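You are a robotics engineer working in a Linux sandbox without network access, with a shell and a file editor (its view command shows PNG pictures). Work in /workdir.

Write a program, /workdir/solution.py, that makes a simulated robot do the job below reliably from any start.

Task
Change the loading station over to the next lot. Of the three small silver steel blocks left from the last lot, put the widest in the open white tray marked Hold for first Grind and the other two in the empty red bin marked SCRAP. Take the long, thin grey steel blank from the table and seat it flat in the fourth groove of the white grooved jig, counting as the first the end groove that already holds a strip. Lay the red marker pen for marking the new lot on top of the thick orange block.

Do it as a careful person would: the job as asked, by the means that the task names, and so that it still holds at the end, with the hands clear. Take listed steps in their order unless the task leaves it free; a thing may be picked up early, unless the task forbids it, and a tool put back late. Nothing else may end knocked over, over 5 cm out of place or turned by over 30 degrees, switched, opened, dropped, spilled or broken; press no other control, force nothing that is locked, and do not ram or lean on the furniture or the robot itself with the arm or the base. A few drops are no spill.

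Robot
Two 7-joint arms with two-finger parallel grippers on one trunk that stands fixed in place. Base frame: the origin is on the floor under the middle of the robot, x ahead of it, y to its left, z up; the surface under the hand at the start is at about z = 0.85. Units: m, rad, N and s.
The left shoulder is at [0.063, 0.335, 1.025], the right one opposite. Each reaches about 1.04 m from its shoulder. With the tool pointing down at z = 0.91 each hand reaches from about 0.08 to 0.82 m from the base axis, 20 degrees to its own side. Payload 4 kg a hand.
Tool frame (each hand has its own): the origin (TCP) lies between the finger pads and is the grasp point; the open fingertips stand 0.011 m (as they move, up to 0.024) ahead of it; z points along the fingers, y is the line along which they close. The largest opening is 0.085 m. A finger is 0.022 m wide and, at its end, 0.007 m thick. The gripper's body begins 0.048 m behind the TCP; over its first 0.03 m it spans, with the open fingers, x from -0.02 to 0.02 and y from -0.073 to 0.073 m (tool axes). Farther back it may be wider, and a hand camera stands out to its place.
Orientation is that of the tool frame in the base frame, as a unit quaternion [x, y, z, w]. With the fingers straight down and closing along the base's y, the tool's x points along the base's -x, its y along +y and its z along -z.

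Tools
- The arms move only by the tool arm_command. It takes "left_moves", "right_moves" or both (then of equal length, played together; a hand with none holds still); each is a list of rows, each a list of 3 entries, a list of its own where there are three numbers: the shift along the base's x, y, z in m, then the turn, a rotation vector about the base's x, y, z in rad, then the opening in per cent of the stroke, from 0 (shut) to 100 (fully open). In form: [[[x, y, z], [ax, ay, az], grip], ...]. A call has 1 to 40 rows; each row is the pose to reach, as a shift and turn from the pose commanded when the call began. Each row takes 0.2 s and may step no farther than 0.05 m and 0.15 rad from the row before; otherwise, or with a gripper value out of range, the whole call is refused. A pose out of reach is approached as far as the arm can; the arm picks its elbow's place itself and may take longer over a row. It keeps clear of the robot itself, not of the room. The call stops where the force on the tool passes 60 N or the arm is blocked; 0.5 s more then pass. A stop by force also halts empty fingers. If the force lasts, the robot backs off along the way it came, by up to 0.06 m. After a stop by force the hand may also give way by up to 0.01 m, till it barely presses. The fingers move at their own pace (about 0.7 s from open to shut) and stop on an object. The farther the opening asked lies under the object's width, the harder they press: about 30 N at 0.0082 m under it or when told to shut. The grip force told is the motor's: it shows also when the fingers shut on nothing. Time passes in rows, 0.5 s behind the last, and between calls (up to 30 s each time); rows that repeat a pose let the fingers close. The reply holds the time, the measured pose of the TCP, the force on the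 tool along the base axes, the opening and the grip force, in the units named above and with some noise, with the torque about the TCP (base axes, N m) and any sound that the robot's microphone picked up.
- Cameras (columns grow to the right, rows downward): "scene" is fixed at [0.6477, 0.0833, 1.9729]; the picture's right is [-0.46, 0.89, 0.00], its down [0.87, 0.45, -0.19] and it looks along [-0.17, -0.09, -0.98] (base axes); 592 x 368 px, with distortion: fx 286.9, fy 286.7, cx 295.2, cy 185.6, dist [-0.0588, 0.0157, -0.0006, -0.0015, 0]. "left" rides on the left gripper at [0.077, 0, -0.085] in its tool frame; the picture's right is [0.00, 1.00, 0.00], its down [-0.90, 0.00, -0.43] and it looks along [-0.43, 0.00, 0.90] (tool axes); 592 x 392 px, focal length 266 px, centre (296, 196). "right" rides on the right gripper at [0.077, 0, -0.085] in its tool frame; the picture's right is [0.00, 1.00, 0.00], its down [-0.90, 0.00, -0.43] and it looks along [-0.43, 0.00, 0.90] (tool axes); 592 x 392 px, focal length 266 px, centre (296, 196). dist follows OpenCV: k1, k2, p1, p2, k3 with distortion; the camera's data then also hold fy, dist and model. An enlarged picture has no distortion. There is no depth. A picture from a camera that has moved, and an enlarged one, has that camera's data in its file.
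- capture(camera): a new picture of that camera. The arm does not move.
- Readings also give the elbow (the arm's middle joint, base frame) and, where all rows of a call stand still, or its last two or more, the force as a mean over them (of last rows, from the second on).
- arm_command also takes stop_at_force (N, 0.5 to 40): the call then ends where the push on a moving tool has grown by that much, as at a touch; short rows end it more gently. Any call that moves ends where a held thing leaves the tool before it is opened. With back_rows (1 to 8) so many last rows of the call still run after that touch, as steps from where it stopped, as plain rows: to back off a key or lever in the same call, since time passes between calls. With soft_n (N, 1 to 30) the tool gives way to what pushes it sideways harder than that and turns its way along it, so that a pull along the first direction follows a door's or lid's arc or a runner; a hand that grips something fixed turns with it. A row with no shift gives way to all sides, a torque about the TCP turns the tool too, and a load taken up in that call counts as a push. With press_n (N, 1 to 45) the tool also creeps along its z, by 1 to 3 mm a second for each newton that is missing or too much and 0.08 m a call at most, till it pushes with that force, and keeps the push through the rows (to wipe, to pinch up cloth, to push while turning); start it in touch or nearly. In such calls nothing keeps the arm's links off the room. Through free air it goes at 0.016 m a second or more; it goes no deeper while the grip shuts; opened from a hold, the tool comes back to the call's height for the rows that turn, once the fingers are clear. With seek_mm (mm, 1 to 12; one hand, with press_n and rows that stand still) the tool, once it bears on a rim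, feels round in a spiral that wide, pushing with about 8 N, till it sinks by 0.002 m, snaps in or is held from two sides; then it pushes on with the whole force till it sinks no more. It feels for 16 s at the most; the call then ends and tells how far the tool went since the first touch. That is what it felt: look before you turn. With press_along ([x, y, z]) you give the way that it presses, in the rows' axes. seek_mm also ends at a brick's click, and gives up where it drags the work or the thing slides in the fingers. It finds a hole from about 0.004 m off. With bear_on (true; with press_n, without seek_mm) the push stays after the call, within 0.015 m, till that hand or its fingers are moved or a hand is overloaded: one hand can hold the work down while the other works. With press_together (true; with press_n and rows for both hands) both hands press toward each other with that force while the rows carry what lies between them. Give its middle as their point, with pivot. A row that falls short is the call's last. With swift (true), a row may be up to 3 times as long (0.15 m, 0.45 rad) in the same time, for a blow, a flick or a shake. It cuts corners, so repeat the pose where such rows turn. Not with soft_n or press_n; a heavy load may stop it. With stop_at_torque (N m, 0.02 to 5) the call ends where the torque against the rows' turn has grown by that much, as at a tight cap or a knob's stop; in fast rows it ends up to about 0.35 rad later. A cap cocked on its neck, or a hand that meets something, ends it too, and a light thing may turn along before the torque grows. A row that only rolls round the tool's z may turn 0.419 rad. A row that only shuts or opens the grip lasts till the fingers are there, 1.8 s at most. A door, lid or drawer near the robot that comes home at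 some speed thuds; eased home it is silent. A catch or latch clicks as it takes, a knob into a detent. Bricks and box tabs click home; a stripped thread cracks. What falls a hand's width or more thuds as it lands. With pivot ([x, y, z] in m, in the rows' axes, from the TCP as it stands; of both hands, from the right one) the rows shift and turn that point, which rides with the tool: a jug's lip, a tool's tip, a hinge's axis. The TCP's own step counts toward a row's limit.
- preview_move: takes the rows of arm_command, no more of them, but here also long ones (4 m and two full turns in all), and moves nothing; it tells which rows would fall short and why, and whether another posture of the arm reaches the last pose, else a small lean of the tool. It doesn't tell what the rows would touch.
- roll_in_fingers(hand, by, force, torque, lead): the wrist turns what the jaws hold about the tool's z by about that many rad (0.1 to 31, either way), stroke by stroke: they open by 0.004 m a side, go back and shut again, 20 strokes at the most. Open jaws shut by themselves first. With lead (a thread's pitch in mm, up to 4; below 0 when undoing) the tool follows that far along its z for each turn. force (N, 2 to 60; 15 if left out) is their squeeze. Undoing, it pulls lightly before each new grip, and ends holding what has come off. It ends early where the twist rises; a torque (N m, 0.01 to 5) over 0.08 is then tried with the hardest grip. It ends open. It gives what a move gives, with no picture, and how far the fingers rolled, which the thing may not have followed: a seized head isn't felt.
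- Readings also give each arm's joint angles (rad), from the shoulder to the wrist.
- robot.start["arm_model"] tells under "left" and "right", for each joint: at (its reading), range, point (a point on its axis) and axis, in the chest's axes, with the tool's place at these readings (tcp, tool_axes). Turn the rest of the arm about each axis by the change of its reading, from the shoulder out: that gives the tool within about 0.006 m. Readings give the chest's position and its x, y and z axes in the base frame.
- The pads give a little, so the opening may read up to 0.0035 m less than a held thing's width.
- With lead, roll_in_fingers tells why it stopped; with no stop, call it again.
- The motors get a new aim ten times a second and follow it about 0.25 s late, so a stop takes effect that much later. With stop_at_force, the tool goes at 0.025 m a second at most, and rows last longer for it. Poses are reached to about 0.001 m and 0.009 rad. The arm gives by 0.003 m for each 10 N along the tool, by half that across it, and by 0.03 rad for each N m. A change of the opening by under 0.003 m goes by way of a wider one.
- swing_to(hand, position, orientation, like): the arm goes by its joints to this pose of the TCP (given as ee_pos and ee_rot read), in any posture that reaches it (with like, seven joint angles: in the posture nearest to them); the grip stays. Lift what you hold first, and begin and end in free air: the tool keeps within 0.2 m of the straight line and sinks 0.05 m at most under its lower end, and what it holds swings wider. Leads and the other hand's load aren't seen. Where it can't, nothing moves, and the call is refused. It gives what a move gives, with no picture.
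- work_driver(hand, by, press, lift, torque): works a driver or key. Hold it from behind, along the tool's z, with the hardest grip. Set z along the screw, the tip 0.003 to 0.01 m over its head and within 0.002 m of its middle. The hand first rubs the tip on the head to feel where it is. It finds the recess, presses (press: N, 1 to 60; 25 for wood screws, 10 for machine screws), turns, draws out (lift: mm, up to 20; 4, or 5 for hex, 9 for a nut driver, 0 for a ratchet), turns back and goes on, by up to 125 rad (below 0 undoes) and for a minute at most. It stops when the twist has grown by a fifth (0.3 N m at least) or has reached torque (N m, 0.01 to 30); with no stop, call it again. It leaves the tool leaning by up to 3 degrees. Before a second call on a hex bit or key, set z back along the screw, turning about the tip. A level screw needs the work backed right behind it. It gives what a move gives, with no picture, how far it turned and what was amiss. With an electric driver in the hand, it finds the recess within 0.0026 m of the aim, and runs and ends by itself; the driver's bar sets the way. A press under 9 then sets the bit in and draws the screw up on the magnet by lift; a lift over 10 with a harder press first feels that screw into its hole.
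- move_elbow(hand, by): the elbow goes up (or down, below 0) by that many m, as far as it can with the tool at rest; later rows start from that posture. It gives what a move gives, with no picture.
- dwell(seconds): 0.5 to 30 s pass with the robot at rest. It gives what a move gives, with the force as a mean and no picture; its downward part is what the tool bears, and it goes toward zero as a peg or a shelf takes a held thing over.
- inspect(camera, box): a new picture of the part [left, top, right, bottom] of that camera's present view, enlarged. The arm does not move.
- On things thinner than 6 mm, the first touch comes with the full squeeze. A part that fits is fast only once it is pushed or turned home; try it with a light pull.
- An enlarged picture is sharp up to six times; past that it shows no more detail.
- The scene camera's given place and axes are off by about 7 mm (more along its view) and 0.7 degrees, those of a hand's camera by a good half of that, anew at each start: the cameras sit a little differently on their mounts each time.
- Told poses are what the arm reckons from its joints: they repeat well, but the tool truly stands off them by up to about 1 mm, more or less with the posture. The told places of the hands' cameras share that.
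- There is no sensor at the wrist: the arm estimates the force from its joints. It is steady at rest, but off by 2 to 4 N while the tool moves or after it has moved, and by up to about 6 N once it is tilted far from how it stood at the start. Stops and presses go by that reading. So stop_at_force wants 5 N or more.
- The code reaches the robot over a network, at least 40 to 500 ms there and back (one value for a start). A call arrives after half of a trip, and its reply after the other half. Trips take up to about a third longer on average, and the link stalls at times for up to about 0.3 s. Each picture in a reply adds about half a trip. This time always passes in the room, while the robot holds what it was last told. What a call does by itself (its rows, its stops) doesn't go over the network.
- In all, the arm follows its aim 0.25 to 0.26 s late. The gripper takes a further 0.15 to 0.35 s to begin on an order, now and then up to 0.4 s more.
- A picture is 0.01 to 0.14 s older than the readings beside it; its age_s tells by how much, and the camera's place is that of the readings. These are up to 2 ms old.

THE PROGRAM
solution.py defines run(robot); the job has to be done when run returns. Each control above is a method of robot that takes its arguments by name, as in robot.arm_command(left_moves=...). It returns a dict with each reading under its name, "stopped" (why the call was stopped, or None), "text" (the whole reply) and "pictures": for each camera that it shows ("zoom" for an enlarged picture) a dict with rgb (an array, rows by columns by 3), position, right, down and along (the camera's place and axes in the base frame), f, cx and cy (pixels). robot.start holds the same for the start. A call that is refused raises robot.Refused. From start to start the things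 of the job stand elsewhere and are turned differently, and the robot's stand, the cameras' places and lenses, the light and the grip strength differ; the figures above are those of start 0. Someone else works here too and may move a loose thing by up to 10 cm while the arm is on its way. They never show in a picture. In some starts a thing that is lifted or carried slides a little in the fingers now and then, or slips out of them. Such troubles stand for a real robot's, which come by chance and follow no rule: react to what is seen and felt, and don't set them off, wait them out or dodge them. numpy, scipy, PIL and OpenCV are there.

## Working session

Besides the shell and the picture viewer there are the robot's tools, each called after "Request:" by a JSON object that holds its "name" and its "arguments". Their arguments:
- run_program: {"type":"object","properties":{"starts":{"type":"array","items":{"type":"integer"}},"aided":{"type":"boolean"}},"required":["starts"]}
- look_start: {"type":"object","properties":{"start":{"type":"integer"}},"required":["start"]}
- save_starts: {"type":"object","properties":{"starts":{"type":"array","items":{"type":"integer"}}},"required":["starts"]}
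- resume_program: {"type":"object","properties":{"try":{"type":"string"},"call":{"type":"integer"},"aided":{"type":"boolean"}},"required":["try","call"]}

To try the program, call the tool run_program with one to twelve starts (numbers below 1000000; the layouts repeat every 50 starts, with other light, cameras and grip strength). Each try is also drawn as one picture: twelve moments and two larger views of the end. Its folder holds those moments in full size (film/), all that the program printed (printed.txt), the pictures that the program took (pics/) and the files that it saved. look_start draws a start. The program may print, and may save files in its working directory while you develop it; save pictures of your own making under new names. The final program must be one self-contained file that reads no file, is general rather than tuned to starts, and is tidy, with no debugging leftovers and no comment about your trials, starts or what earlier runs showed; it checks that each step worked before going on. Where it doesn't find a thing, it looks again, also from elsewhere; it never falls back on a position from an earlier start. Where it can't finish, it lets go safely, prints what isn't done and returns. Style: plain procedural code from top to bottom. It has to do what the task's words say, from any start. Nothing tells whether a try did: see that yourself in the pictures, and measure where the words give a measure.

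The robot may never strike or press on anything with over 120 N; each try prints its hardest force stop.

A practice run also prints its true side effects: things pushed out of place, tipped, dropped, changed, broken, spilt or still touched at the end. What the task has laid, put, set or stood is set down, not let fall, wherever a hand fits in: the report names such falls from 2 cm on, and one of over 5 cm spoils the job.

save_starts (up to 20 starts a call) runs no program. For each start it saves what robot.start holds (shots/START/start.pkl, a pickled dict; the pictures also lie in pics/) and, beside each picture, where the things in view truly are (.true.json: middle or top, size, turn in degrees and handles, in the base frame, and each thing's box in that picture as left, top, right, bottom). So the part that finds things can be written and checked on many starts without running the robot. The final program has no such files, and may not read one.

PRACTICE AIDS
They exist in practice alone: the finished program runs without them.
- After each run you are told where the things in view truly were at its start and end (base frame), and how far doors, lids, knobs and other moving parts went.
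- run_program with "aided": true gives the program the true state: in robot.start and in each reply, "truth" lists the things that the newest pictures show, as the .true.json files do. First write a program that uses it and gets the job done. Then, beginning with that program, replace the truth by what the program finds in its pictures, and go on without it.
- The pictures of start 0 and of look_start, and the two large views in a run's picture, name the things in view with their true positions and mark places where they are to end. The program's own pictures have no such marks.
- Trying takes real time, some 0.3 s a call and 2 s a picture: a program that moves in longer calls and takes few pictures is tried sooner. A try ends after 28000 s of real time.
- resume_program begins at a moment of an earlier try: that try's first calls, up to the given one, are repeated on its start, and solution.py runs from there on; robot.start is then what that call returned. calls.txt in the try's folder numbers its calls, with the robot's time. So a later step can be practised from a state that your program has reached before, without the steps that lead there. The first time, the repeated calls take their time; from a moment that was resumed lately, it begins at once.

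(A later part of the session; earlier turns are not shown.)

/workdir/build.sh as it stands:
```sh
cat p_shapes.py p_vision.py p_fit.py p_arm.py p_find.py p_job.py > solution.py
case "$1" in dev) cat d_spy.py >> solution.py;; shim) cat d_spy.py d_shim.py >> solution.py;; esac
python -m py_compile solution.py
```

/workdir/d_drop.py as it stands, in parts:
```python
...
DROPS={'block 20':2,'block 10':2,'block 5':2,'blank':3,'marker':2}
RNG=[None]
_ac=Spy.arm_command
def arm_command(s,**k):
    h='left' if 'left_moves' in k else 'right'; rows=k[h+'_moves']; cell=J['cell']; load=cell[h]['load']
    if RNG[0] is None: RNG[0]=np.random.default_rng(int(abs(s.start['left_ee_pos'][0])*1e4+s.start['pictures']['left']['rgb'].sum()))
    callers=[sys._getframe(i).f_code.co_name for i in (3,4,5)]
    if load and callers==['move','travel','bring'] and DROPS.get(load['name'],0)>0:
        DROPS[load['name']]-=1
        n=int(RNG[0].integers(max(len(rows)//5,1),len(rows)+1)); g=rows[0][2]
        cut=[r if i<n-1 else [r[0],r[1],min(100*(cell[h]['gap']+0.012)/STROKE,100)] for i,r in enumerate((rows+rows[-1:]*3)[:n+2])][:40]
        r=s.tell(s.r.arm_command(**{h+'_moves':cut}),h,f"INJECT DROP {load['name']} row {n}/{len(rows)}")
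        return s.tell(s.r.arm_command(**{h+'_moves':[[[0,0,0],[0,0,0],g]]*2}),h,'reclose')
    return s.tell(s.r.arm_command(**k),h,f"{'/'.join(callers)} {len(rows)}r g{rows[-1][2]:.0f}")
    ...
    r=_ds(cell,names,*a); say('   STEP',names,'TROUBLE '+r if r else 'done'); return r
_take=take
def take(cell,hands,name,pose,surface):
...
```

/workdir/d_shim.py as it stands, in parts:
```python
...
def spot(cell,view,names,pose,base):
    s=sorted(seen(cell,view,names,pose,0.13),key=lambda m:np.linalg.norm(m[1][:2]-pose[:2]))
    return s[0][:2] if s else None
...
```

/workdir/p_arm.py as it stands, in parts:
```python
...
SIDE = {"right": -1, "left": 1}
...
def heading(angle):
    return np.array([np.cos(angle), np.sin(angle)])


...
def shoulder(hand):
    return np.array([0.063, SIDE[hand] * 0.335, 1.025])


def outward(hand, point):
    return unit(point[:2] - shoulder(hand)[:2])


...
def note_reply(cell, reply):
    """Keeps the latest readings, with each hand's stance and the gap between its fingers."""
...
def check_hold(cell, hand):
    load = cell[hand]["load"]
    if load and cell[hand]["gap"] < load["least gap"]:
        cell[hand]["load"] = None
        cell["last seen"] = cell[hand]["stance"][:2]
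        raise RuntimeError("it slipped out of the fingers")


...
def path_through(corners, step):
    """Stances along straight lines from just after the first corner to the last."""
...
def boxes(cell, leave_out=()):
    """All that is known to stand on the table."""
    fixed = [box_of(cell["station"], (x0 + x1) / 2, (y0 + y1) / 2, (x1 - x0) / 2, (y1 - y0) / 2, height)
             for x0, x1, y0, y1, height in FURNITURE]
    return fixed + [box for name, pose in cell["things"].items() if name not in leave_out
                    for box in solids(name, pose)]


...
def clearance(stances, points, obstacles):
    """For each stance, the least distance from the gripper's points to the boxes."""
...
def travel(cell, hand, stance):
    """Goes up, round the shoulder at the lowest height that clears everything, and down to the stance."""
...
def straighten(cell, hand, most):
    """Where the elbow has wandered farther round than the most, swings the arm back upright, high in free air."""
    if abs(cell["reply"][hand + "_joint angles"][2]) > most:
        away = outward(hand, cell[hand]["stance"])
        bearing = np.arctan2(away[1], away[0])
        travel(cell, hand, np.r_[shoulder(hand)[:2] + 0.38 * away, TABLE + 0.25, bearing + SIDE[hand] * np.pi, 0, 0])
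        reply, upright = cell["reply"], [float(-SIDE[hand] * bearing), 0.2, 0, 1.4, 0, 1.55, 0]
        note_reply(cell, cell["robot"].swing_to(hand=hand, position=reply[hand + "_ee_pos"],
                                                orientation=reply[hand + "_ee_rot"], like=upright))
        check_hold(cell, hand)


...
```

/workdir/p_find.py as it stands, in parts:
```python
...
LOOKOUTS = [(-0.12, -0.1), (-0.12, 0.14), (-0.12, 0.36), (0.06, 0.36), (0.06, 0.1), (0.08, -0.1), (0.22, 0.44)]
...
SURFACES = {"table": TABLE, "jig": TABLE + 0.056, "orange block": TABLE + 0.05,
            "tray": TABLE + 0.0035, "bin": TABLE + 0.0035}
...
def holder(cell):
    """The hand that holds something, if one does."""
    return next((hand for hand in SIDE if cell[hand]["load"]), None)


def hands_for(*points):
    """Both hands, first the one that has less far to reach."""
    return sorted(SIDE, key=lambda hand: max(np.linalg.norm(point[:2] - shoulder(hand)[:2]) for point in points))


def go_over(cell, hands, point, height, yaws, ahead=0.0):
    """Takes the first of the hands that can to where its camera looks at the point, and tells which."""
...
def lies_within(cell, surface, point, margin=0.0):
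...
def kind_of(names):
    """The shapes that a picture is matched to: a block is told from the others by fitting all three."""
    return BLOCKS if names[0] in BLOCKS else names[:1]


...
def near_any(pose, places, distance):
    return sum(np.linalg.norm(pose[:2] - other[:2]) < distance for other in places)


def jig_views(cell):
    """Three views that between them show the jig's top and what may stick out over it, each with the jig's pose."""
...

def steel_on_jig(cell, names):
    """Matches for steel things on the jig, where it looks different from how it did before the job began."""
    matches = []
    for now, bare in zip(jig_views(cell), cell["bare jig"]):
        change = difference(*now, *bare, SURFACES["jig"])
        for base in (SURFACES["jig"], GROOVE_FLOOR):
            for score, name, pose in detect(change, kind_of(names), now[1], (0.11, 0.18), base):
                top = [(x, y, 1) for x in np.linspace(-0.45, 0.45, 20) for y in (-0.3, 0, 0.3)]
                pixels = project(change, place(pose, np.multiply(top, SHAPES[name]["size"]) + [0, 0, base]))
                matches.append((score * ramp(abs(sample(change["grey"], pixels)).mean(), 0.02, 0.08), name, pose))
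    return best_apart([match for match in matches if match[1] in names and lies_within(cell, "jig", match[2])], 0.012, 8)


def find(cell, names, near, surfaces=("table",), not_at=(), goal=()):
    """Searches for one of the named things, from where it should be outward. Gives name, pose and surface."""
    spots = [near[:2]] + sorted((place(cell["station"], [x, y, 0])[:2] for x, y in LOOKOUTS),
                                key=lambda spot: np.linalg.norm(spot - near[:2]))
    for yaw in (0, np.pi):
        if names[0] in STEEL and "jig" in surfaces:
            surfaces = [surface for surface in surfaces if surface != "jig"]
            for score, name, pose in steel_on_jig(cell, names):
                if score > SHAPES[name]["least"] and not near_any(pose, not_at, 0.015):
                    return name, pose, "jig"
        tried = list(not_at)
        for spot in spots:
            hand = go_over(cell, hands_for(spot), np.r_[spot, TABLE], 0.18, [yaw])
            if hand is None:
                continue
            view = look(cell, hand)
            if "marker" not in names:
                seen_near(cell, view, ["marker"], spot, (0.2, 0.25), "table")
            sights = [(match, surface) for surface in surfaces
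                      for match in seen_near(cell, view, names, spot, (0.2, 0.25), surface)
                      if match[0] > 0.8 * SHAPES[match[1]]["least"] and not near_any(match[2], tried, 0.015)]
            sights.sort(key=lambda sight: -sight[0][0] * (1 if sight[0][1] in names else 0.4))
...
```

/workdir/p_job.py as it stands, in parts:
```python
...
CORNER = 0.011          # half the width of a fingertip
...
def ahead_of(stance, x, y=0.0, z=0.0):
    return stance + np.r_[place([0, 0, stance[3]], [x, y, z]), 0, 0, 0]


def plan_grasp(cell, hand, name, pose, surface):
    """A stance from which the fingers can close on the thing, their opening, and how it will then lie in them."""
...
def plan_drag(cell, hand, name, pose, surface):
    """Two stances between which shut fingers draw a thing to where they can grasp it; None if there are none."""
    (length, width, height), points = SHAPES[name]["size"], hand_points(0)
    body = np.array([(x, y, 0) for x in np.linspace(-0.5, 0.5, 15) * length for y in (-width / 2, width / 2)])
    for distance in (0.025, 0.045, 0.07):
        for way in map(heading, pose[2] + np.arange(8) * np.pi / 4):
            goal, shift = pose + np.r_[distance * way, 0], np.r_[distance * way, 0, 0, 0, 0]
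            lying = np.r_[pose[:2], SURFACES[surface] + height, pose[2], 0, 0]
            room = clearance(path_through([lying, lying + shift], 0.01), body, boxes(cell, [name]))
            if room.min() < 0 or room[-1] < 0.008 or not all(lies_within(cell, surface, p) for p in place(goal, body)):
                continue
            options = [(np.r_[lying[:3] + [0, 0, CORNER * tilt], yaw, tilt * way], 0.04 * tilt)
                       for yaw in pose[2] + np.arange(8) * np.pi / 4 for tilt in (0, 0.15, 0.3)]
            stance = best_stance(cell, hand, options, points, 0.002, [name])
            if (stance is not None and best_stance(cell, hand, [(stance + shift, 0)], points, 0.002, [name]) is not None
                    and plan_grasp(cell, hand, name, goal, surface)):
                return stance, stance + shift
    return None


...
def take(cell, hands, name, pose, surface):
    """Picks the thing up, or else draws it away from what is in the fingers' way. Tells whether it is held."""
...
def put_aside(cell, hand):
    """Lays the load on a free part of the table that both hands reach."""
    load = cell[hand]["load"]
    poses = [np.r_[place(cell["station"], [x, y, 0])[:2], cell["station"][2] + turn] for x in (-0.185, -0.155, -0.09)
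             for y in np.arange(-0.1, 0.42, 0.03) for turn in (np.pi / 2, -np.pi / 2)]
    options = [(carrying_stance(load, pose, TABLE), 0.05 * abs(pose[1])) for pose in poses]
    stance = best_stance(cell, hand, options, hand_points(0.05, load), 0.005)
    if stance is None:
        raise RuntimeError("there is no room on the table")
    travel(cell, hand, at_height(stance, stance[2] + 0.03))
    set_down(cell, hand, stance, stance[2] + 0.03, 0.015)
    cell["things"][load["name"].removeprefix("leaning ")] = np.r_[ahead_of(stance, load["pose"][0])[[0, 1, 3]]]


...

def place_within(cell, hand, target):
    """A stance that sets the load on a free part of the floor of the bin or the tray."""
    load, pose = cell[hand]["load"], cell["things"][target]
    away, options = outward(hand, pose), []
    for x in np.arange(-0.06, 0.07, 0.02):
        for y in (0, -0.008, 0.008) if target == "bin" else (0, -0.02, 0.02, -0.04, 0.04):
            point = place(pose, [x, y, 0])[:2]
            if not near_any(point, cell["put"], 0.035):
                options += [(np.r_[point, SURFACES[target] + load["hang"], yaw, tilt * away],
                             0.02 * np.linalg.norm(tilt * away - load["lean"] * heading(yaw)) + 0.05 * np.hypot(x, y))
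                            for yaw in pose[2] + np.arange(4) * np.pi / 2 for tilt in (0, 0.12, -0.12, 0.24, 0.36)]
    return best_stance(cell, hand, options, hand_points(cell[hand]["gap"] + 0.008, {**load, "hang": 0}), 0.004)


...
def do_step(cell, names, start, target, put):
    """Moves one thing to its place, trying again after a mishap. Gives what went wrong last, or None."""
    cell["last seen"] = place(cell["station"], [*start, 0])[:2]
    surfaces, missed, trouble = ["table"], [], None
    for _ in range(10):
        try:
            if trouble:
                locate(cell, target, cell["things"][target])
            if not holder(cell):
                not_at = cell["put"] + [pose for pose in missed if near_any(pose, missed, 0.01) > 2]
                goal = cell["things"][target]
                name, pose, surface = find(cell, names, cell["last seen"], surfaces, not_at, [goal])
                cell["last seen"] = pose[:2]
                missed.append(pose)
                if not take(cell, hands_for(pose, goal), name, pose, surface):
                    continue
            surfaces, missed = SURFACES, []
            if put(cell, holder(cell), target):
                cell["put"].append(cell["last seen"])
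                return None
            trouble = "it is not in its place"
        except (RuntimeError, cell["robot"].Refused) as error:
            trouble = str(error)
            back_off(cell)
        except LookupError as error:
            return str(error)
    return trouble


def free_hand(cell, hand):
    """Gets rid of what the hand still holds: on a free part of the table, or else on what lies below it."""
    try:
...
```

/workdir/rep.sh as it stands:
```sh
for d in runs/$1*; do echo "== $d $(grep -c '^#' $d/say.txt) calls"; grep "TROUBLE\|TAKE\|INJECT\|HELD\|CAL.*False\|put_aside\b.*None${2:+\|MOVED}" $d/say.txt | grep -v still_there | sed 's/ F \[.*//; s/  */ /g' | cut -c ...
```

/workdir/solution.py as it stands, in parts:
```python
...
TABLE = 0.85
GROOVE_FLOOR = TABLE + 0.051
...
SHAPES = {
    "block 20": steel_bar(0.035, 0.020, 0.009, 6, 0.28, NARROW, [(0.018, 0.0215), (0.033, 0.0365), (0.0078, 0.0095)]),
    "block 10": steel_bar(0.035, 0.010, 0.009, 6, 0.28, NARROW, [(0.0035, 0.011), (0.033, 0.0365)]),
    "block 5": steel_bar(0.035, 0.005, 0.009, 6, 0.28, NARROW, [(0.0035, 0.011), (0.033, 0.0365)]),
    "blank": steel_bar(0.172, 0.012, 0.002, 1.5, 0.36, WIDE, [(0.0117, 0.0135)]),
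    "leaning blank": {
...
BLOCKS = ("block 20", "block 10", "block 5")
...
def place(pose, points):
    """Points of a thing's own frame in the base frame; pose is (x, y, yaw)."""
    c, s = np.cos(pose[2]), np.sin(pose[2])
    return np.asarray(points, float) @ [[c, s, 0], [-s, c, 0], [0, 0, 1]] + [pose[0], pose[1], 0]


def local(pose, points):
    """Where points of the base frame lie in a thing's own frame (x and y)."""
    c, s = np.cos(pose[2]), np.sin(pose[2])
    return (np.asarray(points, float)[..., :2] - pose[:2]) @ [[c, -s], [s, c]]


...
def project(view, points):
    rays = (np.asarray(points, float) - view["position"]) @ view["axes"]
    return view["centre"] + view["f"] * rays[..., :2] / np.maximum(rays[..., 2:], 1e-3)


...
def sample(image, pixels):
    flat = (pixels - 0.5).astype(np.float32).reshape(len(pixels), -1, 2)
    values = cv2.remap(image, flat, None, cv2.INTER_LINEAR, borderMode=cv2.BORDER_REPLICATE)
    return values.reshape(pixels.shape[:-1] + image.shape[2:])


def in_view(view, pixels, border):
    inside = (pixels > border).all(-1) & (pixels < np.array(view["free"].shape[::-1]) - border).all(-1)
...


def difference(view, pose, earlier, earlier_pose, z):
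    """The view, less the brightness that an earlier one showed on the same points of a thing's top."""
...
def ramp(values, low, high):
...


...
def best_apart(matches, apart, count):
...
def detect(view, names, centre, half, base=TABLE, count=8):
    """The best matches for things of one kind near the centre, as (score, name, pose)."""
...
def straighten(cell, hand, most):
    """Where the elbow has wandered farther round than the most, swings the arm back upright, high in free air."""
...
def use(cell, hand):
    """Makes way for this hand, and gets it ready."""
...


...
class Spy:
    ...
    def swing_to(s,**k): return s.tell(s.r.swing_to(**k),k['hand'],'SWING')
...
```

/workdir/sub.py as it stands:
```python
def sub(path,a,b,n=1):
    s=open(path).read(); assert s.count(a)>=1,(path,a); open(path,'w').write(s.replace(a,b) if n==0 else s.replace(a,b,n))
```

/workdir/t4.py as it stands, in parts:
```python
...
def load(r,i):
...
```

View /workdir/pics/a.png

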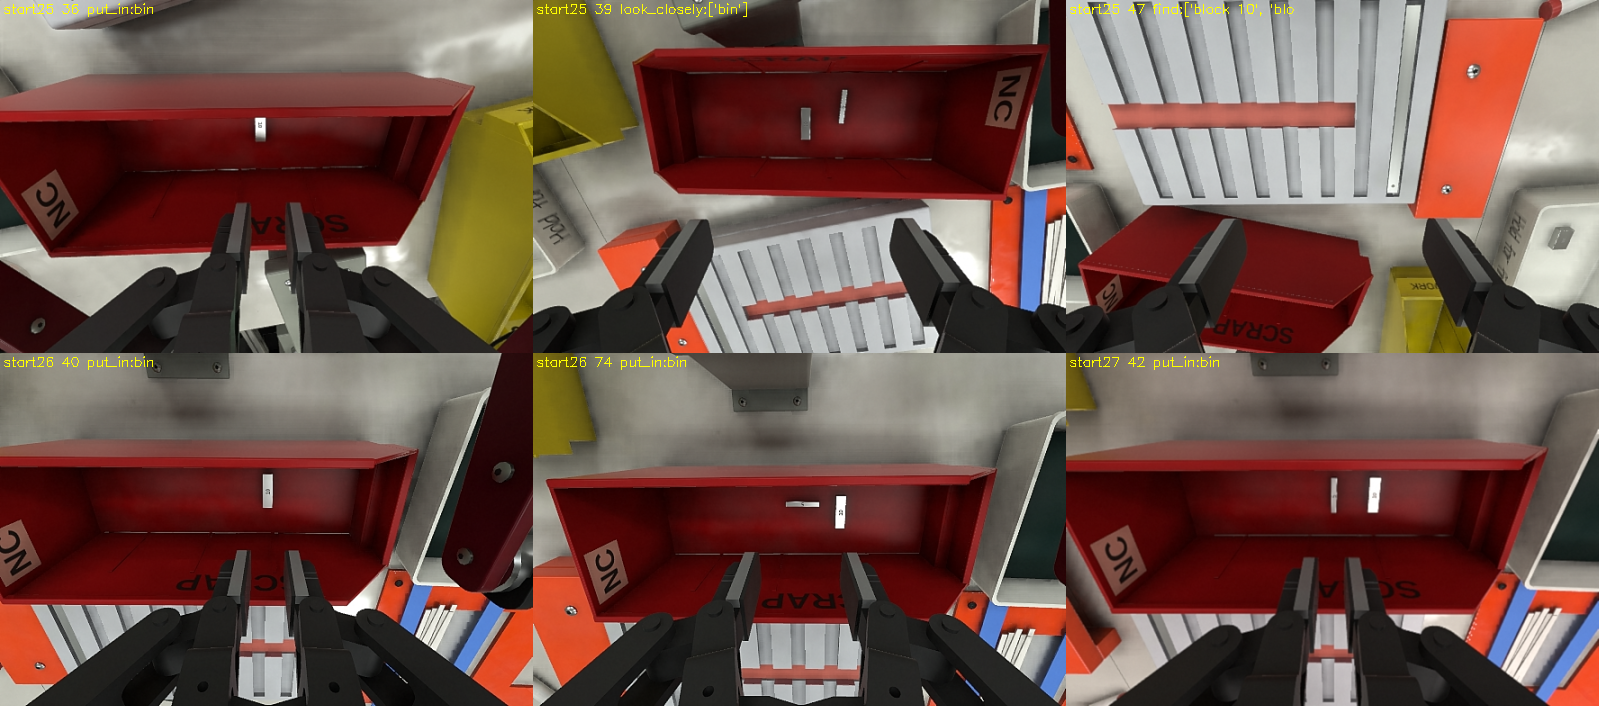

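```bash
cd /workdir; sed -n 512,580p runs/039_start26/say.txt | cut -c1-190
```

```text
#360 1060.1 l INJECT DROP marker row 3/6 [0.4949, 0.0175, 0.9527] F [-1.2, 0.7, -1.6] gap 0.0324 0.0 j [0.4, 0.7, -0.2, 1.1, 0.0, 1.5, 2.4] 
#361 1061.7 l reclose [0.4949, 0.0174, 0.9528] F [-1.2, 1.1, -1.0] gap 0.0 33.0 j [0.4, 0.7, -0.2, 1.1, 0.0, 1.5, 2.4] 
   TROUBLE RuntimeError('it slipped out of the fingers')
#362 1062.8 l move/back_off/back_off 2r g0 [0.4947, 0.0177, 0.9738] F [2.2, -0.4, -2.3] gap 0.0 32.7 j [0.4, 0.7, -0.2, 1.1, 0.0, 1.5, 2.4] 
#363 1067.6 l move/travel/park 19r g0 [0.3795, 0.6504, 1.0836] F [-0.9, -1.2, 1.0] gap 0.0 33.0 j [-0.6, 0.3, 0.3, 1.3, -0.1, 1.5, 2.5] 
#364 1073.0 r move/travel/go_over 19r g100 [0.5086, 0.0182, 1.035] F [-0.1, -1.8, -1.2] gap 0.0852 0.0 j [0.8, 0.6, 0.3, 1.0, -0.2, 1.5, -2.1] 
   MOVED marker [0.466 0.069 0.279] [0.468 0.04  0.017]
#365 PIC 107 right look_closely:['orange block']
   seen ['orange block'] on table 0.2s: 0.92 orange block [0.508, -0.009, -0.003] err -0.7,-0.4mm -0.2deg | 0.37 orange block [0.582, -0.009, 3.148] err 73.3,-0.4mm 0.4deg
#366 1079.0 r move/travel/park 19r g100 [0.3805, -0.6479, 1.0834] F [1.5, -1.5, -1.0] gap 0.0852 0.1 j [-0.4, 0.4, 0.5, 1.3, -0.2, 1.5, -0.6] 
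#367 1084.5 l move/travel/go_over 19r g100 [0.4907, 0.0186, 1.0538] F [1.0, -0.9, 1.1] gap 0.0852 0.1 j [0.5, 0.6, -0.2, 1.1, 0.1, 1.5, 2.4] 
#368 PIC 108 left find:['marker']
   seen ['marker'] on table 1.2s: 0.74 marker [0.468, 0.041, -0.018] err -0.0,1.1mm -2.1deg | 0.51 marker [0.634, -0.035, 1.577] err 164.6,-77.9mm 89.4deg | 0.47 marker [0.556, 0.036, 3.038]
   seen ['marker'] on jig 1.4s: 0.53 marker [0.573, -0.22, 1.155] err 100.2,-261.6mm 65.2deg | 0.50 marker [0.474, -0.184, 1.35] err 1.8,-223.9mm 76.3deg | 0.50 marker [0.493, -0.104, 4.535]
   seen ['marker'] on orange block 1.3s: 
   seen ['marker'] on tray 1.3s: 
   seen ['marker'] on bin 1.2s: 0.51 marker [0.616, -0.195, 4.9] err 143.5,-237.8mm -80.2deg
#369 1096.6 l move/travel/park 18r g100 [0.3801, 0.6486, 1.0847] F [1.7, 0.2, -0.1] gap 0.0852 0.1 j [-0.6, 0.3, 0.3, 1.3, -0.1, 1.5, 2.5] 
#370 1102.2 r move/travel/go_over 20r g100 [0.4674, 0.0406, 0.9916] F [-0.1, -1.5, -0.7] gap 0.0852 0.0 j [0.7, 0.6, -0.0, 1.2, 0.0, 1.4, -0.8] 
#371 PIC 109 right look_closely:['marker']
   seen ['marker'] on table 0.4s: 0.83 marker [0.467, 0.041, 0.01] err -0.9,0.9mm -0.4deg | 0.39 marker [0.478, 0.01, 0.617] err 9.3,-29.7mm 34.3deg | 0.37 marker [0.525, 0.056, 3.769] err 5
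   TAKE marker table [0.467 0.041 0.01 ] true [4.68e-01 4.00e-02 1.70e-02 8.47e-01 8.70e-01 1.80e+01]
#372 1105.4 r move/travel/drag_clear 3r g0 [0.4681, 0.0405, 0.9239] F [0.7, -3.3, 6.4] gap 0.0 31.3 j [0.7, 0.7, -0.0, 1.3, 0.0, 1.2, -0.8] 
#373 1106.6 r take/take/do_step 2r g0 [0.4681, 0.0405, 0.9239] F [0.9, -2.7, 6.0] gap 0.0 30.9 j [0.7, 0.7, -0.1, 1.3, 0.0, 1.2, -0.8] 
#374 1108.2 r <genexpr>/lower/drag_clear 19r g0 [0.4675, 0.0403, 0.924] F [1.4, -1.3, 0.0] gap 0.0 32.3 j [0.7, 0.7, -0.0, 1.3, 0.0, 1.2, -0.8] ['stopped in row 4 (right hand): the force on 
#375 1109.8 r move/drag_clear/take 4r g0 [0.4669, 0.0406, 0.9492] F [-0.1, -1.8, 0.3] gap 0.0 31.8 j [0.7, 0.6, -0.1, 1.3, 0.0, 1.2, -0.7] 
#376 1113.5 r move/travel/go_over 14r g100 [0.5076, -0.0393, 1.0342] F [2.5, -0.3, -1.8] gap 0.0852 0.0 j [0.4, 0.6, -0.4, 1.1, 0.2, 1.5, 0.8] 
   MOVED marker [0.468 0.04  0.017] [ 0.47   0.052 -0.384]
   MOVED orange block [ 0.509 -0.009  0.   ] [ 0.506  0.005 -0.14 ]
#377 PIC 110 right look_closely:['orange block']
   seen ['orange block'] on table 0.2s: 0.85 orange block [0.507, 0.006, 2.992] err 0.4,0.6mm -0.6deg | 0.27 orange block [0.584, -0.006, 2.988] err 78.6,-0.2mm -0.8deg
#378 1119.1 r move/travel/park 17r g100 [0.3798, -0.6496, 1.0832] F [0.4, -2.0, 0.1] gap 0.0852 0.0 j [-0.9, 0.3, -0.2, 1.3, 0.1, 1.5, 2.3] 
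#379 1124.1 l move/travel/go_over 17r g100 [0.4674, 0.0417, 1.0538] F [1.2, -1.4, -0.9] gap 0.0852 0.1 j [0.4, 0.5, -0.3, 1.2, 0.1, 1.5, 2.4] 
#380 PIC 111 left find:['marker']
   seen ['marker'] on table 1.2s: 0.57 marker [0.471, 0.052, 5.9] err 1.3,0.2mm 0.1deg | 0.50 marker [0.408, -0.003, 1.374] err -36.5,-74.4mm -79.3deg | 0.31 marker [0.379, -0.168, 1.152] er
   seen ['marker'] on jig 1.2s: 0.51 marker [0.489, -0.098, 4.595] err 74.1,-131.7mm -74.7deg | 0.50 marker [0.528, -0.102, 1.005] err 111.2,-120.8mm 79.6deg | 0.50 marker [0.56, -0.195, -0.
   seen ['marker'] on orange block 1.3s: 
   seen ['marker'] on tray 1.4s: 
   seen ['marker'] on bin 1.4s: 0.38 marker [0.616, -0.204, 5.005] err 231.6,-183.0mm -51.2deg
#381 1137.5 l move/travel/go_over 24r g100 [0.4708, 0.051, 0.9925] F [-0.1, -0.6, 0.6] gap 0.0852 0.1 j [0.8, 0.5, 0.3, 1.4, -0.2, 1.3, -0.1] 
#382 PIC 112 left look_closely:['marker']
   seen ['marker'] on table 0.6s: 0.57 marker [0.466, 0.053, 5.897] err -4.2,-0.2mm -0.1deg | 0.38 marker [0.404, 0.068, 5.939] err -66.7,-10.2mm 2.3deg | 0.27 marker [0.344, 0.054, 3.522] e
#383 1144.3 l move/travel/go_over 24r g100 [0.4666, 0.0536, 0.9914] F [-0.3, 0.3, 0.5] gap 0.0852 0.1 j [0.4, 0.5, -0.3, 1.4, 0.2, 1.3, 2.5] 
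#384 PIC 113 left look_closely:['marker']
   seen ['marker'] on table 0.4s: 0.66 marker [0.472, 0.052, 5.897] err 1.5,0.3mm -0.1deg | 0.38 marker [0.405, 0.057, 6.089] err -61.8,-19.4mm 10.8deg | 0.38 marker [0.537, 0.045, 3.089] er
   TAKE marker table [0.472 0.052 5.897] true [ 0.47   0.052 -0.384  0.847  0.87  18.   ]
   TROUBLE RuntimeError('neither hand can get at it')
#385 1146.4 l move/back_off/back_off 2r g100 [0.4661, 0.0532, 1.0119] F [-0.6, -0.9, -1.1] gap 0.0852 0.0 j [0.4, 0.5, -0.3, 1.4, 0.2, 1.3, 2.5] 
#386 1150.2 l move/travel/go_over 14r g100 [0.5115, 0.0353, 1.0338] F [-1.6, 2.0, 1.4] gap 0.0852 0.0 j [0.6, 0.6, 0.0, 1.1, -0.0, 1.5, 1.2] 
#387 PIC 114 left look_closely:['orange block']
   seen ['orange block'] on table 0.3s: 0.96 orange block [0.507, 0.004, 3.0] err 1.1,-0.9mm -0.1deg
#388 1154.1 l move/travel/go_over 12r g100 [0.4708, 0.0516, 1.0546] F [-0.2, 1.7, -1.0] gap 0.0852 0.0 j [0.4, 0.5, -0.3, 1.2, 0.1, 1.4, 2.4] 
#389 PIC 115 left find:['marker']
   seen ['marker'] on table 1.3s: 0.65 marker [0.471, 0.052, 5.904] err 1.4,0.3mm 0.3deg | 0.48 marker [0.408, -0.004, 1.213] err -36.6,-75.1mm -88.5deg | 0.33 marker [0.58, 0.03, 5.994] err
   seen ['marker'] on jig 1.3s: 0.53 marker [0.573, -0.198, 1.245] err 188.9,-193.0mm -86.7deg | 0.51 marker [0.553, -0.125, 0.004] err 143.0,-133.4mm 22.2deg | 0.47 marker [0.496, -0.182, 1
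   seen ['marker'] on orange block 1.3s: 
   seen ['marker'] on tray 1.5s: 
   seen ['marker'] on bin 1.5s: 0.44 marker [0.616, -0.186, 4.997] err 224.7,-166.2mm -51.7deg
#390 1167.0 l move/travel/go_over 24r g100 [0.4713, 0.0522, 0.9908] F [0.0, 0.7, 0.5] gap 0.0852 0.1 j [0.8, 0.5, 0.3, 1.4, -0.2, 1.3, -0.1] 
#391 PIC 116 left look_closely:['marker']
   seen ['marker'] on table 0.7s: 0.55 marker [0.466, 0.055, 5.924] err -4.4,0.9mm 1.4deg | 0.40 marker [0.404, 0.064, 5.955] err -66.1,-13.8mm 3.2deg | 0.33 marker [0.385, -0.003, 1.357] er
#392 1174.2 l move/travel/go_over 26r g100 [0.4667, 0.0548, 0.9926] F [-1.5, -1.0, -0.5] gap 0.0852 0.1 j [0.3, 0.5, -0.4, 1.4, 0.2, 1.3, 2.7] 
#393 PIC 117 left look_closely:['marker']
   seen ['marker'] on table 0.7s: 0.71 marker [0.469, 0.053, 5.898] err -1.5,0.2mm -0.1deg | 0.46 marker [0.383, 0.087, 2.767] err -93.9,-0.2mm 0.5deg | 0.41 marker [0.405, 0.054, 6.127] err
   TAKE marker table [0.469 0.053 5.898] true [ 0.47   0.052 -0.384  0.847  0.87  18.   ]
   TROUBLE RuntimeError('neither hand can get at it')
#394 1176.7 l move/back_off/back_off 2r g100 [0.4664, 0.0541, 1.0126] F [-0.5, -1.5, 0.1] gap 0.0852 0.2 j [0.3, 0.5, -0.4, 1.4, 0.2, 1.3, 2.7] 
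#395 1180.8 l move/travel/go_over 16r g100 [0.5119, 0.0333, 1.0333] F [-0.8, 0.6, -0.4] gap 0.0852 0.0 j [0.6, 0.6, -0.0, 1.1, -0.0, 1.5, 1.1] 
#396 PIC 118 left look_closely:['orange block']
```

```bash
cd /workdir; mkdir -p old/v6; cp p_*.py old/v6/; cat > e1.py <<'EOF'
from sub import sub
sub('p_arm.py','''    if abs(cell["reply"][hand + "_joint angles"][2]) > most:
        away = outward(hand, cell[hand]["stance"])
        bearing = np.arctan2(away[1], away[0])
        travel(cell, hand, np.r_[shoulder(hand)[:2] + 0.38 * away, TABLE + 0.25, bearing + SIDE[hand] * np.pi, 0, 0])
        reply, upright = cell["reply"], [float(-SIDE[hand] * bearing), 0.2, 0, 1.4, 0, 1.55, 0]
        note_reply(cell, cell["robot"].swing_to(hand=hand, position=reply[hand + "_ee_pos"],
                                                orientation=reply[hand + "_ee_rot"], like=upright))
        check_hold(cell, hand)
''','''    side, away = SIDE[hand], outward(hand, cell[hand]["stance"])
    for bearing in (float(np.clip(side * np.arctan2(away[1], away[0]), -0.4, 0.8)), 0.8, 0.0):
        if abs(cell["reply"][hand + "_joint angles"][2]) <= most:
            return
        point = shoulder(hand)[:2] + 0.38 * heading(side * bearing)
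        travel(cell, hand, np.r_[point, TABLE + 0.25, side * (bearing + np.pi), 0, 0])
        try:
            note_reply(cell, cell["robot"].swing_to(hand=hand, position=cell["reply"][hand + "_ee_pos"],
                                                    orientation=cell["reply"][hand + "_ee_rot"],
                                                    like=[-bearing, 0.2, 0, 1.4, 0, 1.55, 0]))
        except cell["robot"].Refused:
            continue
        check_hold(cell, hand)
''')
sub('p_find.py','''def steel_on_jig(cell, names):
    """Matches for steel things on the jig, where it looks different from how it did before the job began."""
    matches = []
    for now, bare in zip(jig_views(cell), cell["bare jig"]):
        change = difference(*now, *bare, SURFACES["jig"])
        for base in (SURFACES["jig"], GROOVE_FLOOR):
            for score, name, pose in detect(change, kind_of(names), now[1], (0.11, 0.18), base):
                top = [(x, y, 1) for x in np.linspace(-0.45, 0.45, 20) for y in (-0.3, 0, 0.3)]
                pixels = project(change, place(pose, np.multiply(top, SHAPES[name]["size"]) + [0, 0, base]))
                matches.append((score * ramp(abs(sample(change["grey"], pixels)).mean(), 0.02, 0.08), name, pose))
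    return best_apart([match for match in matches if match[1] in names and lies_within(cell, "jig", match[2])], 0.012, 8)
''','''def least_change(changes, name, pose, base):
    """How much the top of a steel thing differs from what was there before, in the view where it does so least."""
    top = [(x, y, 1) for x in np.linspace(-0.45, 0.45, 20) for y in (-0.3, 0, 0.3)]
    points = place(pose, np.multiply(top, SHAPES[name]["size"]) + [0, 0, base])
    shown = [sample(change["grey"], project(change, points))[in_view(change, project(change, points), 1)]
             for change in changes]
    return min((np.median(abs(values)) for values in shown if len(values) > 20), default=0)


def steel_on_jig(cell, names):
    """Matches for steel things on the jig, where it looks different from how it did before the job began."""
    changes = [difference(*now, *bare, SURFACES["jig"]) for now, bare in zip(jig_views(cell), cell["bare jig"])]
    matches = [(score * ramp(least_change(changes, name, pose, base), 0.01, 0.05), name, pose)
               for change in changes for base in (SURFACES["jig"], GROOVE_FLOOR)
               for score, name, pose in detect(change, kind_of(names), cell["things"]["jig"], (0.11, 0.18), base)
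               if name in names and lies_within(cell, "jig", pose)]
    return best_apart(matches, 0.012, 8)


def lookouts(cell, near, yaw, into_bin):
    """From where a search looks, the nearest first: point, height above it, yaws and step ahead."""
    spots = [(np.r_[spot[:2], TABLE], 0.18, [yaw], 0) for spot in
             [near] + [place(cell["station"], [x, y, 0]) for x, y in LOOKOUTS]]
    if into_bin:
        x, y, turn = cell["things"]["bin"]
        spots.append((np.array([x, y, TABLE + 0.115]), 0.06, [yaw + turn + np.pi / 2], 0.05))
    return sorted(spots, key=lambda spot: np.linalg.norm(spot[0][:2] - near[:2]))
''')
sub('p_find.py','''    spots = [near[:2]] + sorted((place(cell["station"], [x, y, 0])[:2] for x, y in LOOKOUTS),
                                key=lambda spot: np.linalg.norm(spot - near[:2]))
''','')
sub('p_find.py','''        for spot in spots:
            hand = go_over(cell, hands_for(spot), np.r_[spot, TABLE], 0.18, [yaw])
''','''        for spot, *way in lookouts(cell, near, yaw, "bin" in surfaces and names[0] in BLOCKS):
            hand = go_over(cell, hands_for(spot), spot, *way)
''')
sub('p_job.py','''    cell["things"][load["name"].removeprefix("leaning ")] = np.r_[ahead_of(stance, load["pose"][0])[[0, 1, 3]]]''','''    cell["things"][load["name"].removeprefix("leaning ")] = ahead_of(stance, load["pose"][0])[[0, 1, 3]]''')
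sub('p_job.py','''def place_within(cell, hand, target):''','''def put_places(cell):
    """Where the things lie that have been put in their places."""
    return [place(cell["things"][target], [*point, 0]) for target, point in cell["put"]]


def place_within(cell, hand, target):''')
sub('p_job.py','near_any(point, cell["put"], 0.035)','near_any(point, put_places(cell), 0.035)')
sub('p_job.py','not_at = cell["put"] + [pose','not_at = put_places(cell) + [pose')
sub('p_job.py','''                missed.append(pose)
                if not take(cell, hands_for(pose, goal), name, pose, surface):
                    continue
            surfaces, missed = SURFACES, []
            if put(cell, holder(cell), target):
                cell["put"].append(cell["last seen"])
                return None
            trouble = "it is not in its place"
''','''                missed.append(pose)
                if surface == target == "bin":
                    break
                if not take(cell, hands_for(pose, goal), name, pose, surface):
                    continue
            surfaces, missed = SURFACES, []
            if put(cell, holder(cell), target):
                break
            trouble = "it is not in its place"
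''')
sub('p_job.py','''            return str(error)
    return trouble
''','''            return str(error)
    else:
        return trouble or "it could not be picked up"
    cell["put"].append((target, local(cell["things"][target], cell["last seen"])))
    return None
''')
sub('p_job.py','''            room = clearance(path_through([lying, lying + shift], 0.01), body, boxes(cell, [name]))
            if room.min() < 0 or room[-1] < 0.008 or not all(lies_within(cell, surface, p) for p in place(goal, body)):
                continue
            options = [(np.r_[lying[:3] + [0, 0, CORNER * tilt], yaw, tilt * way], 0.04 * tilt)
                       for yaw in pose[2] + np.arange(8) * np.pi / 4 for tilt in (0, 0.15, 0.3)]
''','''            room = clearance([lying] + path_through([lying, lying + shift], 0.01), body, boxes(cell, [name]))
            if (room.min() < min(room[0], 0) - 0.001 or room[-1] < 0.008
                    or not all(lies_within(cell, surface, point) for point in place(goal, body))):
                continue
            options = [(np.r_[ahead_of(lying, part * length, 0, CORNER * tilt)[:3], yaw, tilt * way],
                        0.04 * tilt + 0.03 * abs(part))
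                       for part in (0, -0.35, 0.35) for yaw in pose[2] + np.arange(8) * np.pi / 4
                       for tilt in (0, 0.15, 0.3)]
''')
EOF
python e1.py; ./build.sh dev; cat > t16.py <<'EOF'
from t3 import *
import solution as S
np.set_printoptions(linewidth=250,suppress=True,precision=3)
L=pickle.load(open('runs/039_start26/log.pkl','rb'))
for i,pose in ((109,[0.467,0.041,0.01]),(113,[0.472,0.052,5.897])):
    l=L[i]; cell={'things':dict(l['things']),'station':l['station'],'right':L[109]['hand'],'left':L[113]['hand']}
    for h in SIDE: print(h,plan_grasp(cell,h,'marker',np.array(pose),'table'),plan_drag(cell,h,'marker',np.array(pose),'table'))
EOF
python t16.py; grep -n "\"like\"\|like=" p_arm.py; grep -h SWING runs/03*/say.txt | grep " l SWING" | sed 's/ F \[[^]]*\]//' | head
```

```text
right None (array([ 0.467,  0.041,  0.868, -3.132,  0.   ,  0.   ]), array([ 0.499,  0.073,  0.868, -3.132,  0.   ,  0.   ]))
left None (array([0.467, 0.041, 0.868, 0.01 , 0.   , 0.   ]), array([0.499, 0.073, 0.868, 0.01 , 0.   , 0.   ]))
right None (array([ 0.428,  0.07 ,  0.868, -3.528,  0.   ,  0.   ]), array([ 0.445,  0.111,  0.868, -3.528,  0.   ,  0.   ]))
left None (array([0.428, 0.07 , 0.868, 2.755, 0.   , 0.   ]), array([0.445, 0.111, 0.868, 2.755, 0.   , 0.   ]))
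237:                                                    like=[-bearing, 0.2, 0, 1.4, 0, 1.55, 0]))
```

```bash
cd /workdir; python - <<'EOF'
s=open('d_drop.py').read()
s=s.replace("n=int(RNG[0].integers(max(len(rows)//5,1),len(rows)+1));","n=len(rows) if LAST else int(RNG[0].integers(max(len(rows)//5,1),len(rows)+1));").replace("RNG=[None]","RNG=[None]; LAST=False")
i=s.index('_take=take'); j=s.rindex('_take=take')
if j>i: s=s[:j]
open('d_drop.py','w').write(s)
EOF
tail -8 d_drop.py; ./build.sh dev; cat d_drop.py >> solution.py; cat >> solution.py <<'EOF'
DROPS.update({'block 20':0,'block 10':1,'block 5':1,'blank':0,'marker':0}); LAST=True
STEPS=STEPS[1:3]
_sv=survey
def survey(cell):
    _sv(cell)
    for h in SIDE:
        use(cell,h); go_over(cell,[h],np.array([0.3,0.0,0.85]),0.2,[0]); straighten(cell,h,-1)
EOF
```

```text
Spy.arm_command=arm_command
_ds=do_step
def do_step(cell,names,*a):
    r=_ds(cell,names,*a); say('   STEP',names,'TROUBLE '+r if r else 'done'); return r
_take=take
def take(cell,hands,name,pose,surface):
    t=TRUE.get(name.replace('leaning ',''))
    say('   TAKE',name,surface,pose.round(3),'true',None if t is None else t.round(3)); return _take(cell,hands,name,pose,surface)
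```

Request:
{"name": "run_program", "arguments": {"starts": [75,74], "aided": true}}

```text
start 75: the program ran to its end; ended at 1507 s after 522 calls; force stops 0; side effects: none; picture: runs/040_start75/film.png
truly, at the start (base frame, m): gauge block middle [0.382, -0.178, 0.854], turned 10.0 degrees; scrap bin middle [0.748, -0.253, 0.908], turned 166.0 degrees; gauge block middle [0.397, -0.358, 0.854], turned -87.0 degrees; gauge block middle [0.587, 0.163, 0.854], turned 20.0 degrees; parts tray middle [0.765, 0.189, 0.876], turned 4.0 degrees; steel blank middle [0.326, -0.001, 0.851], turned -76.0 degrees; fourth jig groove top [0.536, -0.186, 0.9], turned -90.0 degrees; marker pen middle [0.425, 0.123, 0.859], turned 112.0 degrees; stop block middle [0.559, -0.009, 0.875], turned -90.0 degrees; loading jig middle [0.536, -0.206, 0.878], turned -90.0 degrees; ground strip middle [0.536, -0.08, 0.902], turned 0.0 degrees; plastic guide middle [0.47, -0.493, 0.86], turned -91.0 degrees; plastic spacer middle [0.457, -0.511, 0.86], turned -91.0 degrees; plastic spacer middle [0.46, -0.519, 0.86], turned -91.0 degrees; plastic spacer middle [0.468, -0.519, 0.862], turned -95.0 degrees; plastic spacer middle [0.465, -0.527, 0.86], turned -91.0 degrees
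truly, at the end (base frame, m): gauge block middle [0.718, -0.248, 0.857], turned 58.0 degrees; scrap bin middle [0.748, -0.253, 0.908], turned 166.0 degrees; gauge block middle [0.744, -0.232, 0.859], turned -38.0 degrees; gauge block middle [0.612, 0.152, 0.854], turned 20.0 degrees; parts tray middle [0.765, 0.189, 0.876], turned 4.0 degrees; steel blank middle [0.326, -0.001, 0.851], turned -76.0 degrees; fourth jig groove top [0.536, -0.186, 0.9], turned -90.0 degrees; marker pen middle [0.425, 0.123, 0.859], turned 112.0 degrees; stop block middle [0.559, -0.009, 0.875], turned -90.0 degrees; acrylic frame middle [0.468, -0.662, 0.854], turned -92.0 degrees; plastic guide middle [0.47, -0.595, 0.86], turned -92.0 degrees; plastic spacer middle [0.456, -0.534, 0.862], turned -95.0 degrees; plastic spacer middle [0.466, -0.542, 0.86], turned -91.0 degrees; plastic spacer middle [0.457, -0.534, 0.86], turned -91.0 degrees; microfibre cloth middle [0.491, 0.569, 0.853], its own corners [[0.317, 0.73, 0.853], [0.332, 0.406, 0.854], [0.655, 0.415, 0.853], [0.64, 0.738, 0.855]], 100% lying open; plastic spacer middle [0.465, -0.527, 0.86], turned -91.0 degrees
truly, parts that move: line two start button slides from 0 (shut) to 4 (open) mm: -0 at the start, -0 to -0 on the way, -0 at the end; line two direction switch turns from -45 (shut) to 45 (open) degrees: 0 at the start, 0 to 0 on the way, 0 at the end

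start 74: the program ran to its end; ended at 1428 s after 430 calls; force stops 0; side effects: none; picture: runs/040_start74/film.png
truly, at the start (base frame, m): gauge block middle [0.298, -0.124, 0.854], turned 159.0 degrees; scrap bin middle [0.61, -0.211, 0.907], turned 0.0 degrees; gauge block middle [0.242, -0.248, 0.854], turned -120.0 degrees; gauge block middle [0.553, 0.207, 0.854], turned -172.0 degrees; parts tray middle [0.687, 0.249, 0.876], turned 94.0 degrees; steel blank middle [0.223, -0.059, 0.851], turned -100.0 degrees; fourth jig groove top [0.436, -0.136, 0.9], turned -90.0 degrees; marker pen middle [0.329, 0.164, 0.859], turned 134.0 degrees; stop block middle [0.459, 0.041, 0.875], turned -90.0 degrees; ground strip middle [0.436, -0.03, 0.902], turned 0.0 degrees; loading jig middle [0.436, -0.156, 0.878], turned -90.0 degrees
truly, at the end (base frame, m): gauge block middle [0.588, -0.216, 0.856], turned 69.0 degrees; scrap bin middle [0.61, -0.211, 0.907], turned 0.0 degrees; gauge block middle [0.644, -0.197, 0.858], turned 52.0 degrees; gauge block middle [0.553, 0.207, 0.854], turned -172.0 degrees; parts tray middle [0.687, 0.249, 0.876], turned 94.0 degrees; steel blank middle [0.223, -0.059, 0.851], turned -100.0 degrees; fourth jig groove top [0.436, -0.136, 0.9], turned -90.0 degrees; marker pen middle [0.329, 0.164, 0.859], turned 134.0 degrees; stop block middle [0.459, 0.041, 0.875], turned -90.0 degrees; acrylic frame middle [0.368, -0.612, 0.854], turned -92.0 degrees; microfibre cloth middle [0.391, 0.619, 0.853], its own corners [[0.217, 0.78, 0.853], [0.232, 0.456, 0.854], [0.555, 0.465, 0.853], [0.54, 0.788, 0.855]], 100% lying open; plastic guide middle [0.37, -0.545, 0.86], turned -92.0 degrees; plastic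 spacer middle [0.366, -0.492, 0.86], turned -91.0 degrees; plastic spacer middle [0.356, -0.484, 0.862], turned -95.0 degrees; plastic spacer middle [0.357, -0.484, 0.86], turned -91.0 degrees; plastic spacer middle [0.365, -0.477, 0.86], turned -91.0 degrees
truly, parts that move: line two start button slides from 0 (shut) to 4 (open) mm: -0 at the start, -0 to -0 on the way, -0 at the end; line one start button slides from 0 (shut) to 4 (open) mm: -0 at the start, -0 to -0 on the way, -0 at the end; line two direction switch turns from -45 (shut) to 45 (open) degrees: 0 at the start, 0 to 0 on the way, 0 at the end
Not done: put the third block in the bin (found no block).
```

```bash
cd /workdir; ./rep.sh 040; grep -h "SWING\|STEP" runs/040*/say.txt | sed 's/ F \[[^]]*\]//'
```

```text
== runs/040_start74 430 calls
 TAKE block 10 table [ 0.243 -0.248 1.047] true [ 0.242 -0.248 -2.094 0.85 0.859 0. ]
#55 170.7 r INJECT DROP block 10 row 21/21 [0.6328, -0.1934, 1.0202]
 TROUBLE RuntimeError('it slipped out of the fingers')
 TAKE block 5 table [0.535 0.2 1.723] true [ 0.298 -0.124 2.775 0.85 0.859 0. ]
 TAKE block 5 table [ 0.299 -0.124 2.785] true [ 0.298 -0.124 2.775 0.85 0.859 0. ]
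#181 629.5 r INJECT DROP block 5 row 13/13 [0.6332, -0.1925, 1.0232]
 TROUBLE RuntimeError('it slipped out of the fingers')
 STEP ['block 10', 'block 5'] TROUBLE found no block
== runs/040_start75 522 calls
 TAKE block 10 table [ 0.397 -0.358 1.599] true [ 0.397 -0.358 -1.518 0.85 0.859 0. ]
#59 172.8 r INJECT DROP block 10 row 27/27 [0.7454, -0.252, 1.0203]
 TROUBLE RuntimeError('it slipped out of the fingers')
 TAKE block 5 table [ 0.382 -0.177 0.181] true [ 0.382 -0.178 0.175 0.85 0.859 0. ]
#111 323.0 r INJECT DROP block 5 row 13/13 [0.7448, -0.2523, 1.0202]
 TROUBLE RuntimeError('it slipped out of the fingers')
 TAKE block 5 table [0.587 0.15 0.362] true [ 0.718 -0.248 1.012 0.854 0.859 90. ]
#31 92.7 r SWING [0.4125, -0.1875, 1.1241] gap 0.0851 0.2 j [0.4, 0.2, 0.1, 1.4, -0.0, 1.5, 0.0] 
#33 100.0 r SWING [0.3288, -0.607, 1.1239] gap 0.0851 0.1 j [-0.8, 0.2, 0.0, 1.4, -0.0, 1.6, 0.0] 
#35 104.4 r SWING [0.4429, -0.3337, 1.1247] gap 0.0851 0.0 j [-0.0, 0.2, -0.0, 1.4, 0.0, 1.6, 0.0] 
#39 120.7 l SWING [0.4127, 0.1875, 1.1234] gap 0.0851 0.2 j [0.4, 0.2, 0.1, 1.4, -0.0, 1.5, 0.0] 
#41 128.2 l SWING [0.3283, 0.607, 1.1241] gap 0.0851 0.2 j [-0.8, 0.2, 0.0, 1.4, -0.0, 1.6, 0.0] 
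#43 132.8 l SWING [0.4425, 0.3345, 1.1241] gap 0.0851 0.1 j [-0.0, 0.2, -0.0, 1.4, 0.0, 1.6, 0.0] 
#184 639.1 r SWING [0.4315, -0.2426, 1.1236] gap 0.0 22.4 j [0.2, 0.2, -0.1, 1.4, 0.0, 1.5, 0.0] 
   STEP ['block 10', 'block 5'] done
#222 753.7 r SWING [0.4132, -0.1882, 1.124] gap 0.0851 0.0 j [0.4, 0.2, -0.0, 1.4, 0.0, 1.5, 0.0] 
   STEP ['block 10', 'block 5'] TROUBLE found no block
#3 10.6 r SWING [0.4287, -0.2301, 1.1243] gap 0.0852 0.0 j [0.2, 0.2, -0.0, 1.4, 0.0, 1.6, 0.0] 
#35 101.2 r SWING [0.414, -0.187, 1.1247] gap 0.0852 0.2 j [0.4, 0.2, 0.0, 1.4, -0.0, 1.6, 0.0] 
#37 106.7 r SWING [0.3276, -0.6082, 1.1253] gap 0.0852 0.0 j [-0.8, 0.2, 0.0, 1.4, -0.0, 1.6, 0.0] 
#39 110.8 r SWING [0.4427, -0.3344, 1.1235] gap 0.0852 0.2 j [-0.1, 0.2, -0.0, 1.4, 0.0, 1.6, 0.0] 
#43 125.4 l SWING [0.412, 0.1862, 1.1247] gap 0.0852 0.1 j [0.4, 0.2, 0.0, 1.4, -0.0, 1.6, 0.0] 
#45 130.9 l SWING [0.3273, 0.608, 1.1235] gap 0.0852 0.0 j [-0.8, 0.2, 0.1, 1.4, -0.0, 1.6, 0.0] 
#47 136.4 l SWING [0.4423, 0.335, 1.1242] gap 0.0852 0.0 j [-0.0, 0.2, -0.0, 1.4, -0.0, 1.6, 0.0] 
#166 491.9 r SWING [0.438, -0.3955, 1.1242] gap 0.0852 0.0 j [-0.2, 0.2, -0.1, 1.4, 0.0, 1.6, 0.0] 
   STEP ['block 10', 'block 5'] done
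#248 741.1 r SWING [0.4397, -0.2813, 1.1246] gap 0.0852 0.1 j [0.1, 0.2, -0.0, 1.4, 0.0, 1.6, 0.0] 
#419 1185.7 r SWING [0.4129, -0.1878, 1.1238] gap 0.0852 0.0 j [0.4, 0.2, -0.0, 1.4, 0.0, 1.5, 0.0] 
   STEP ['block 10', 'block 5'] done
```

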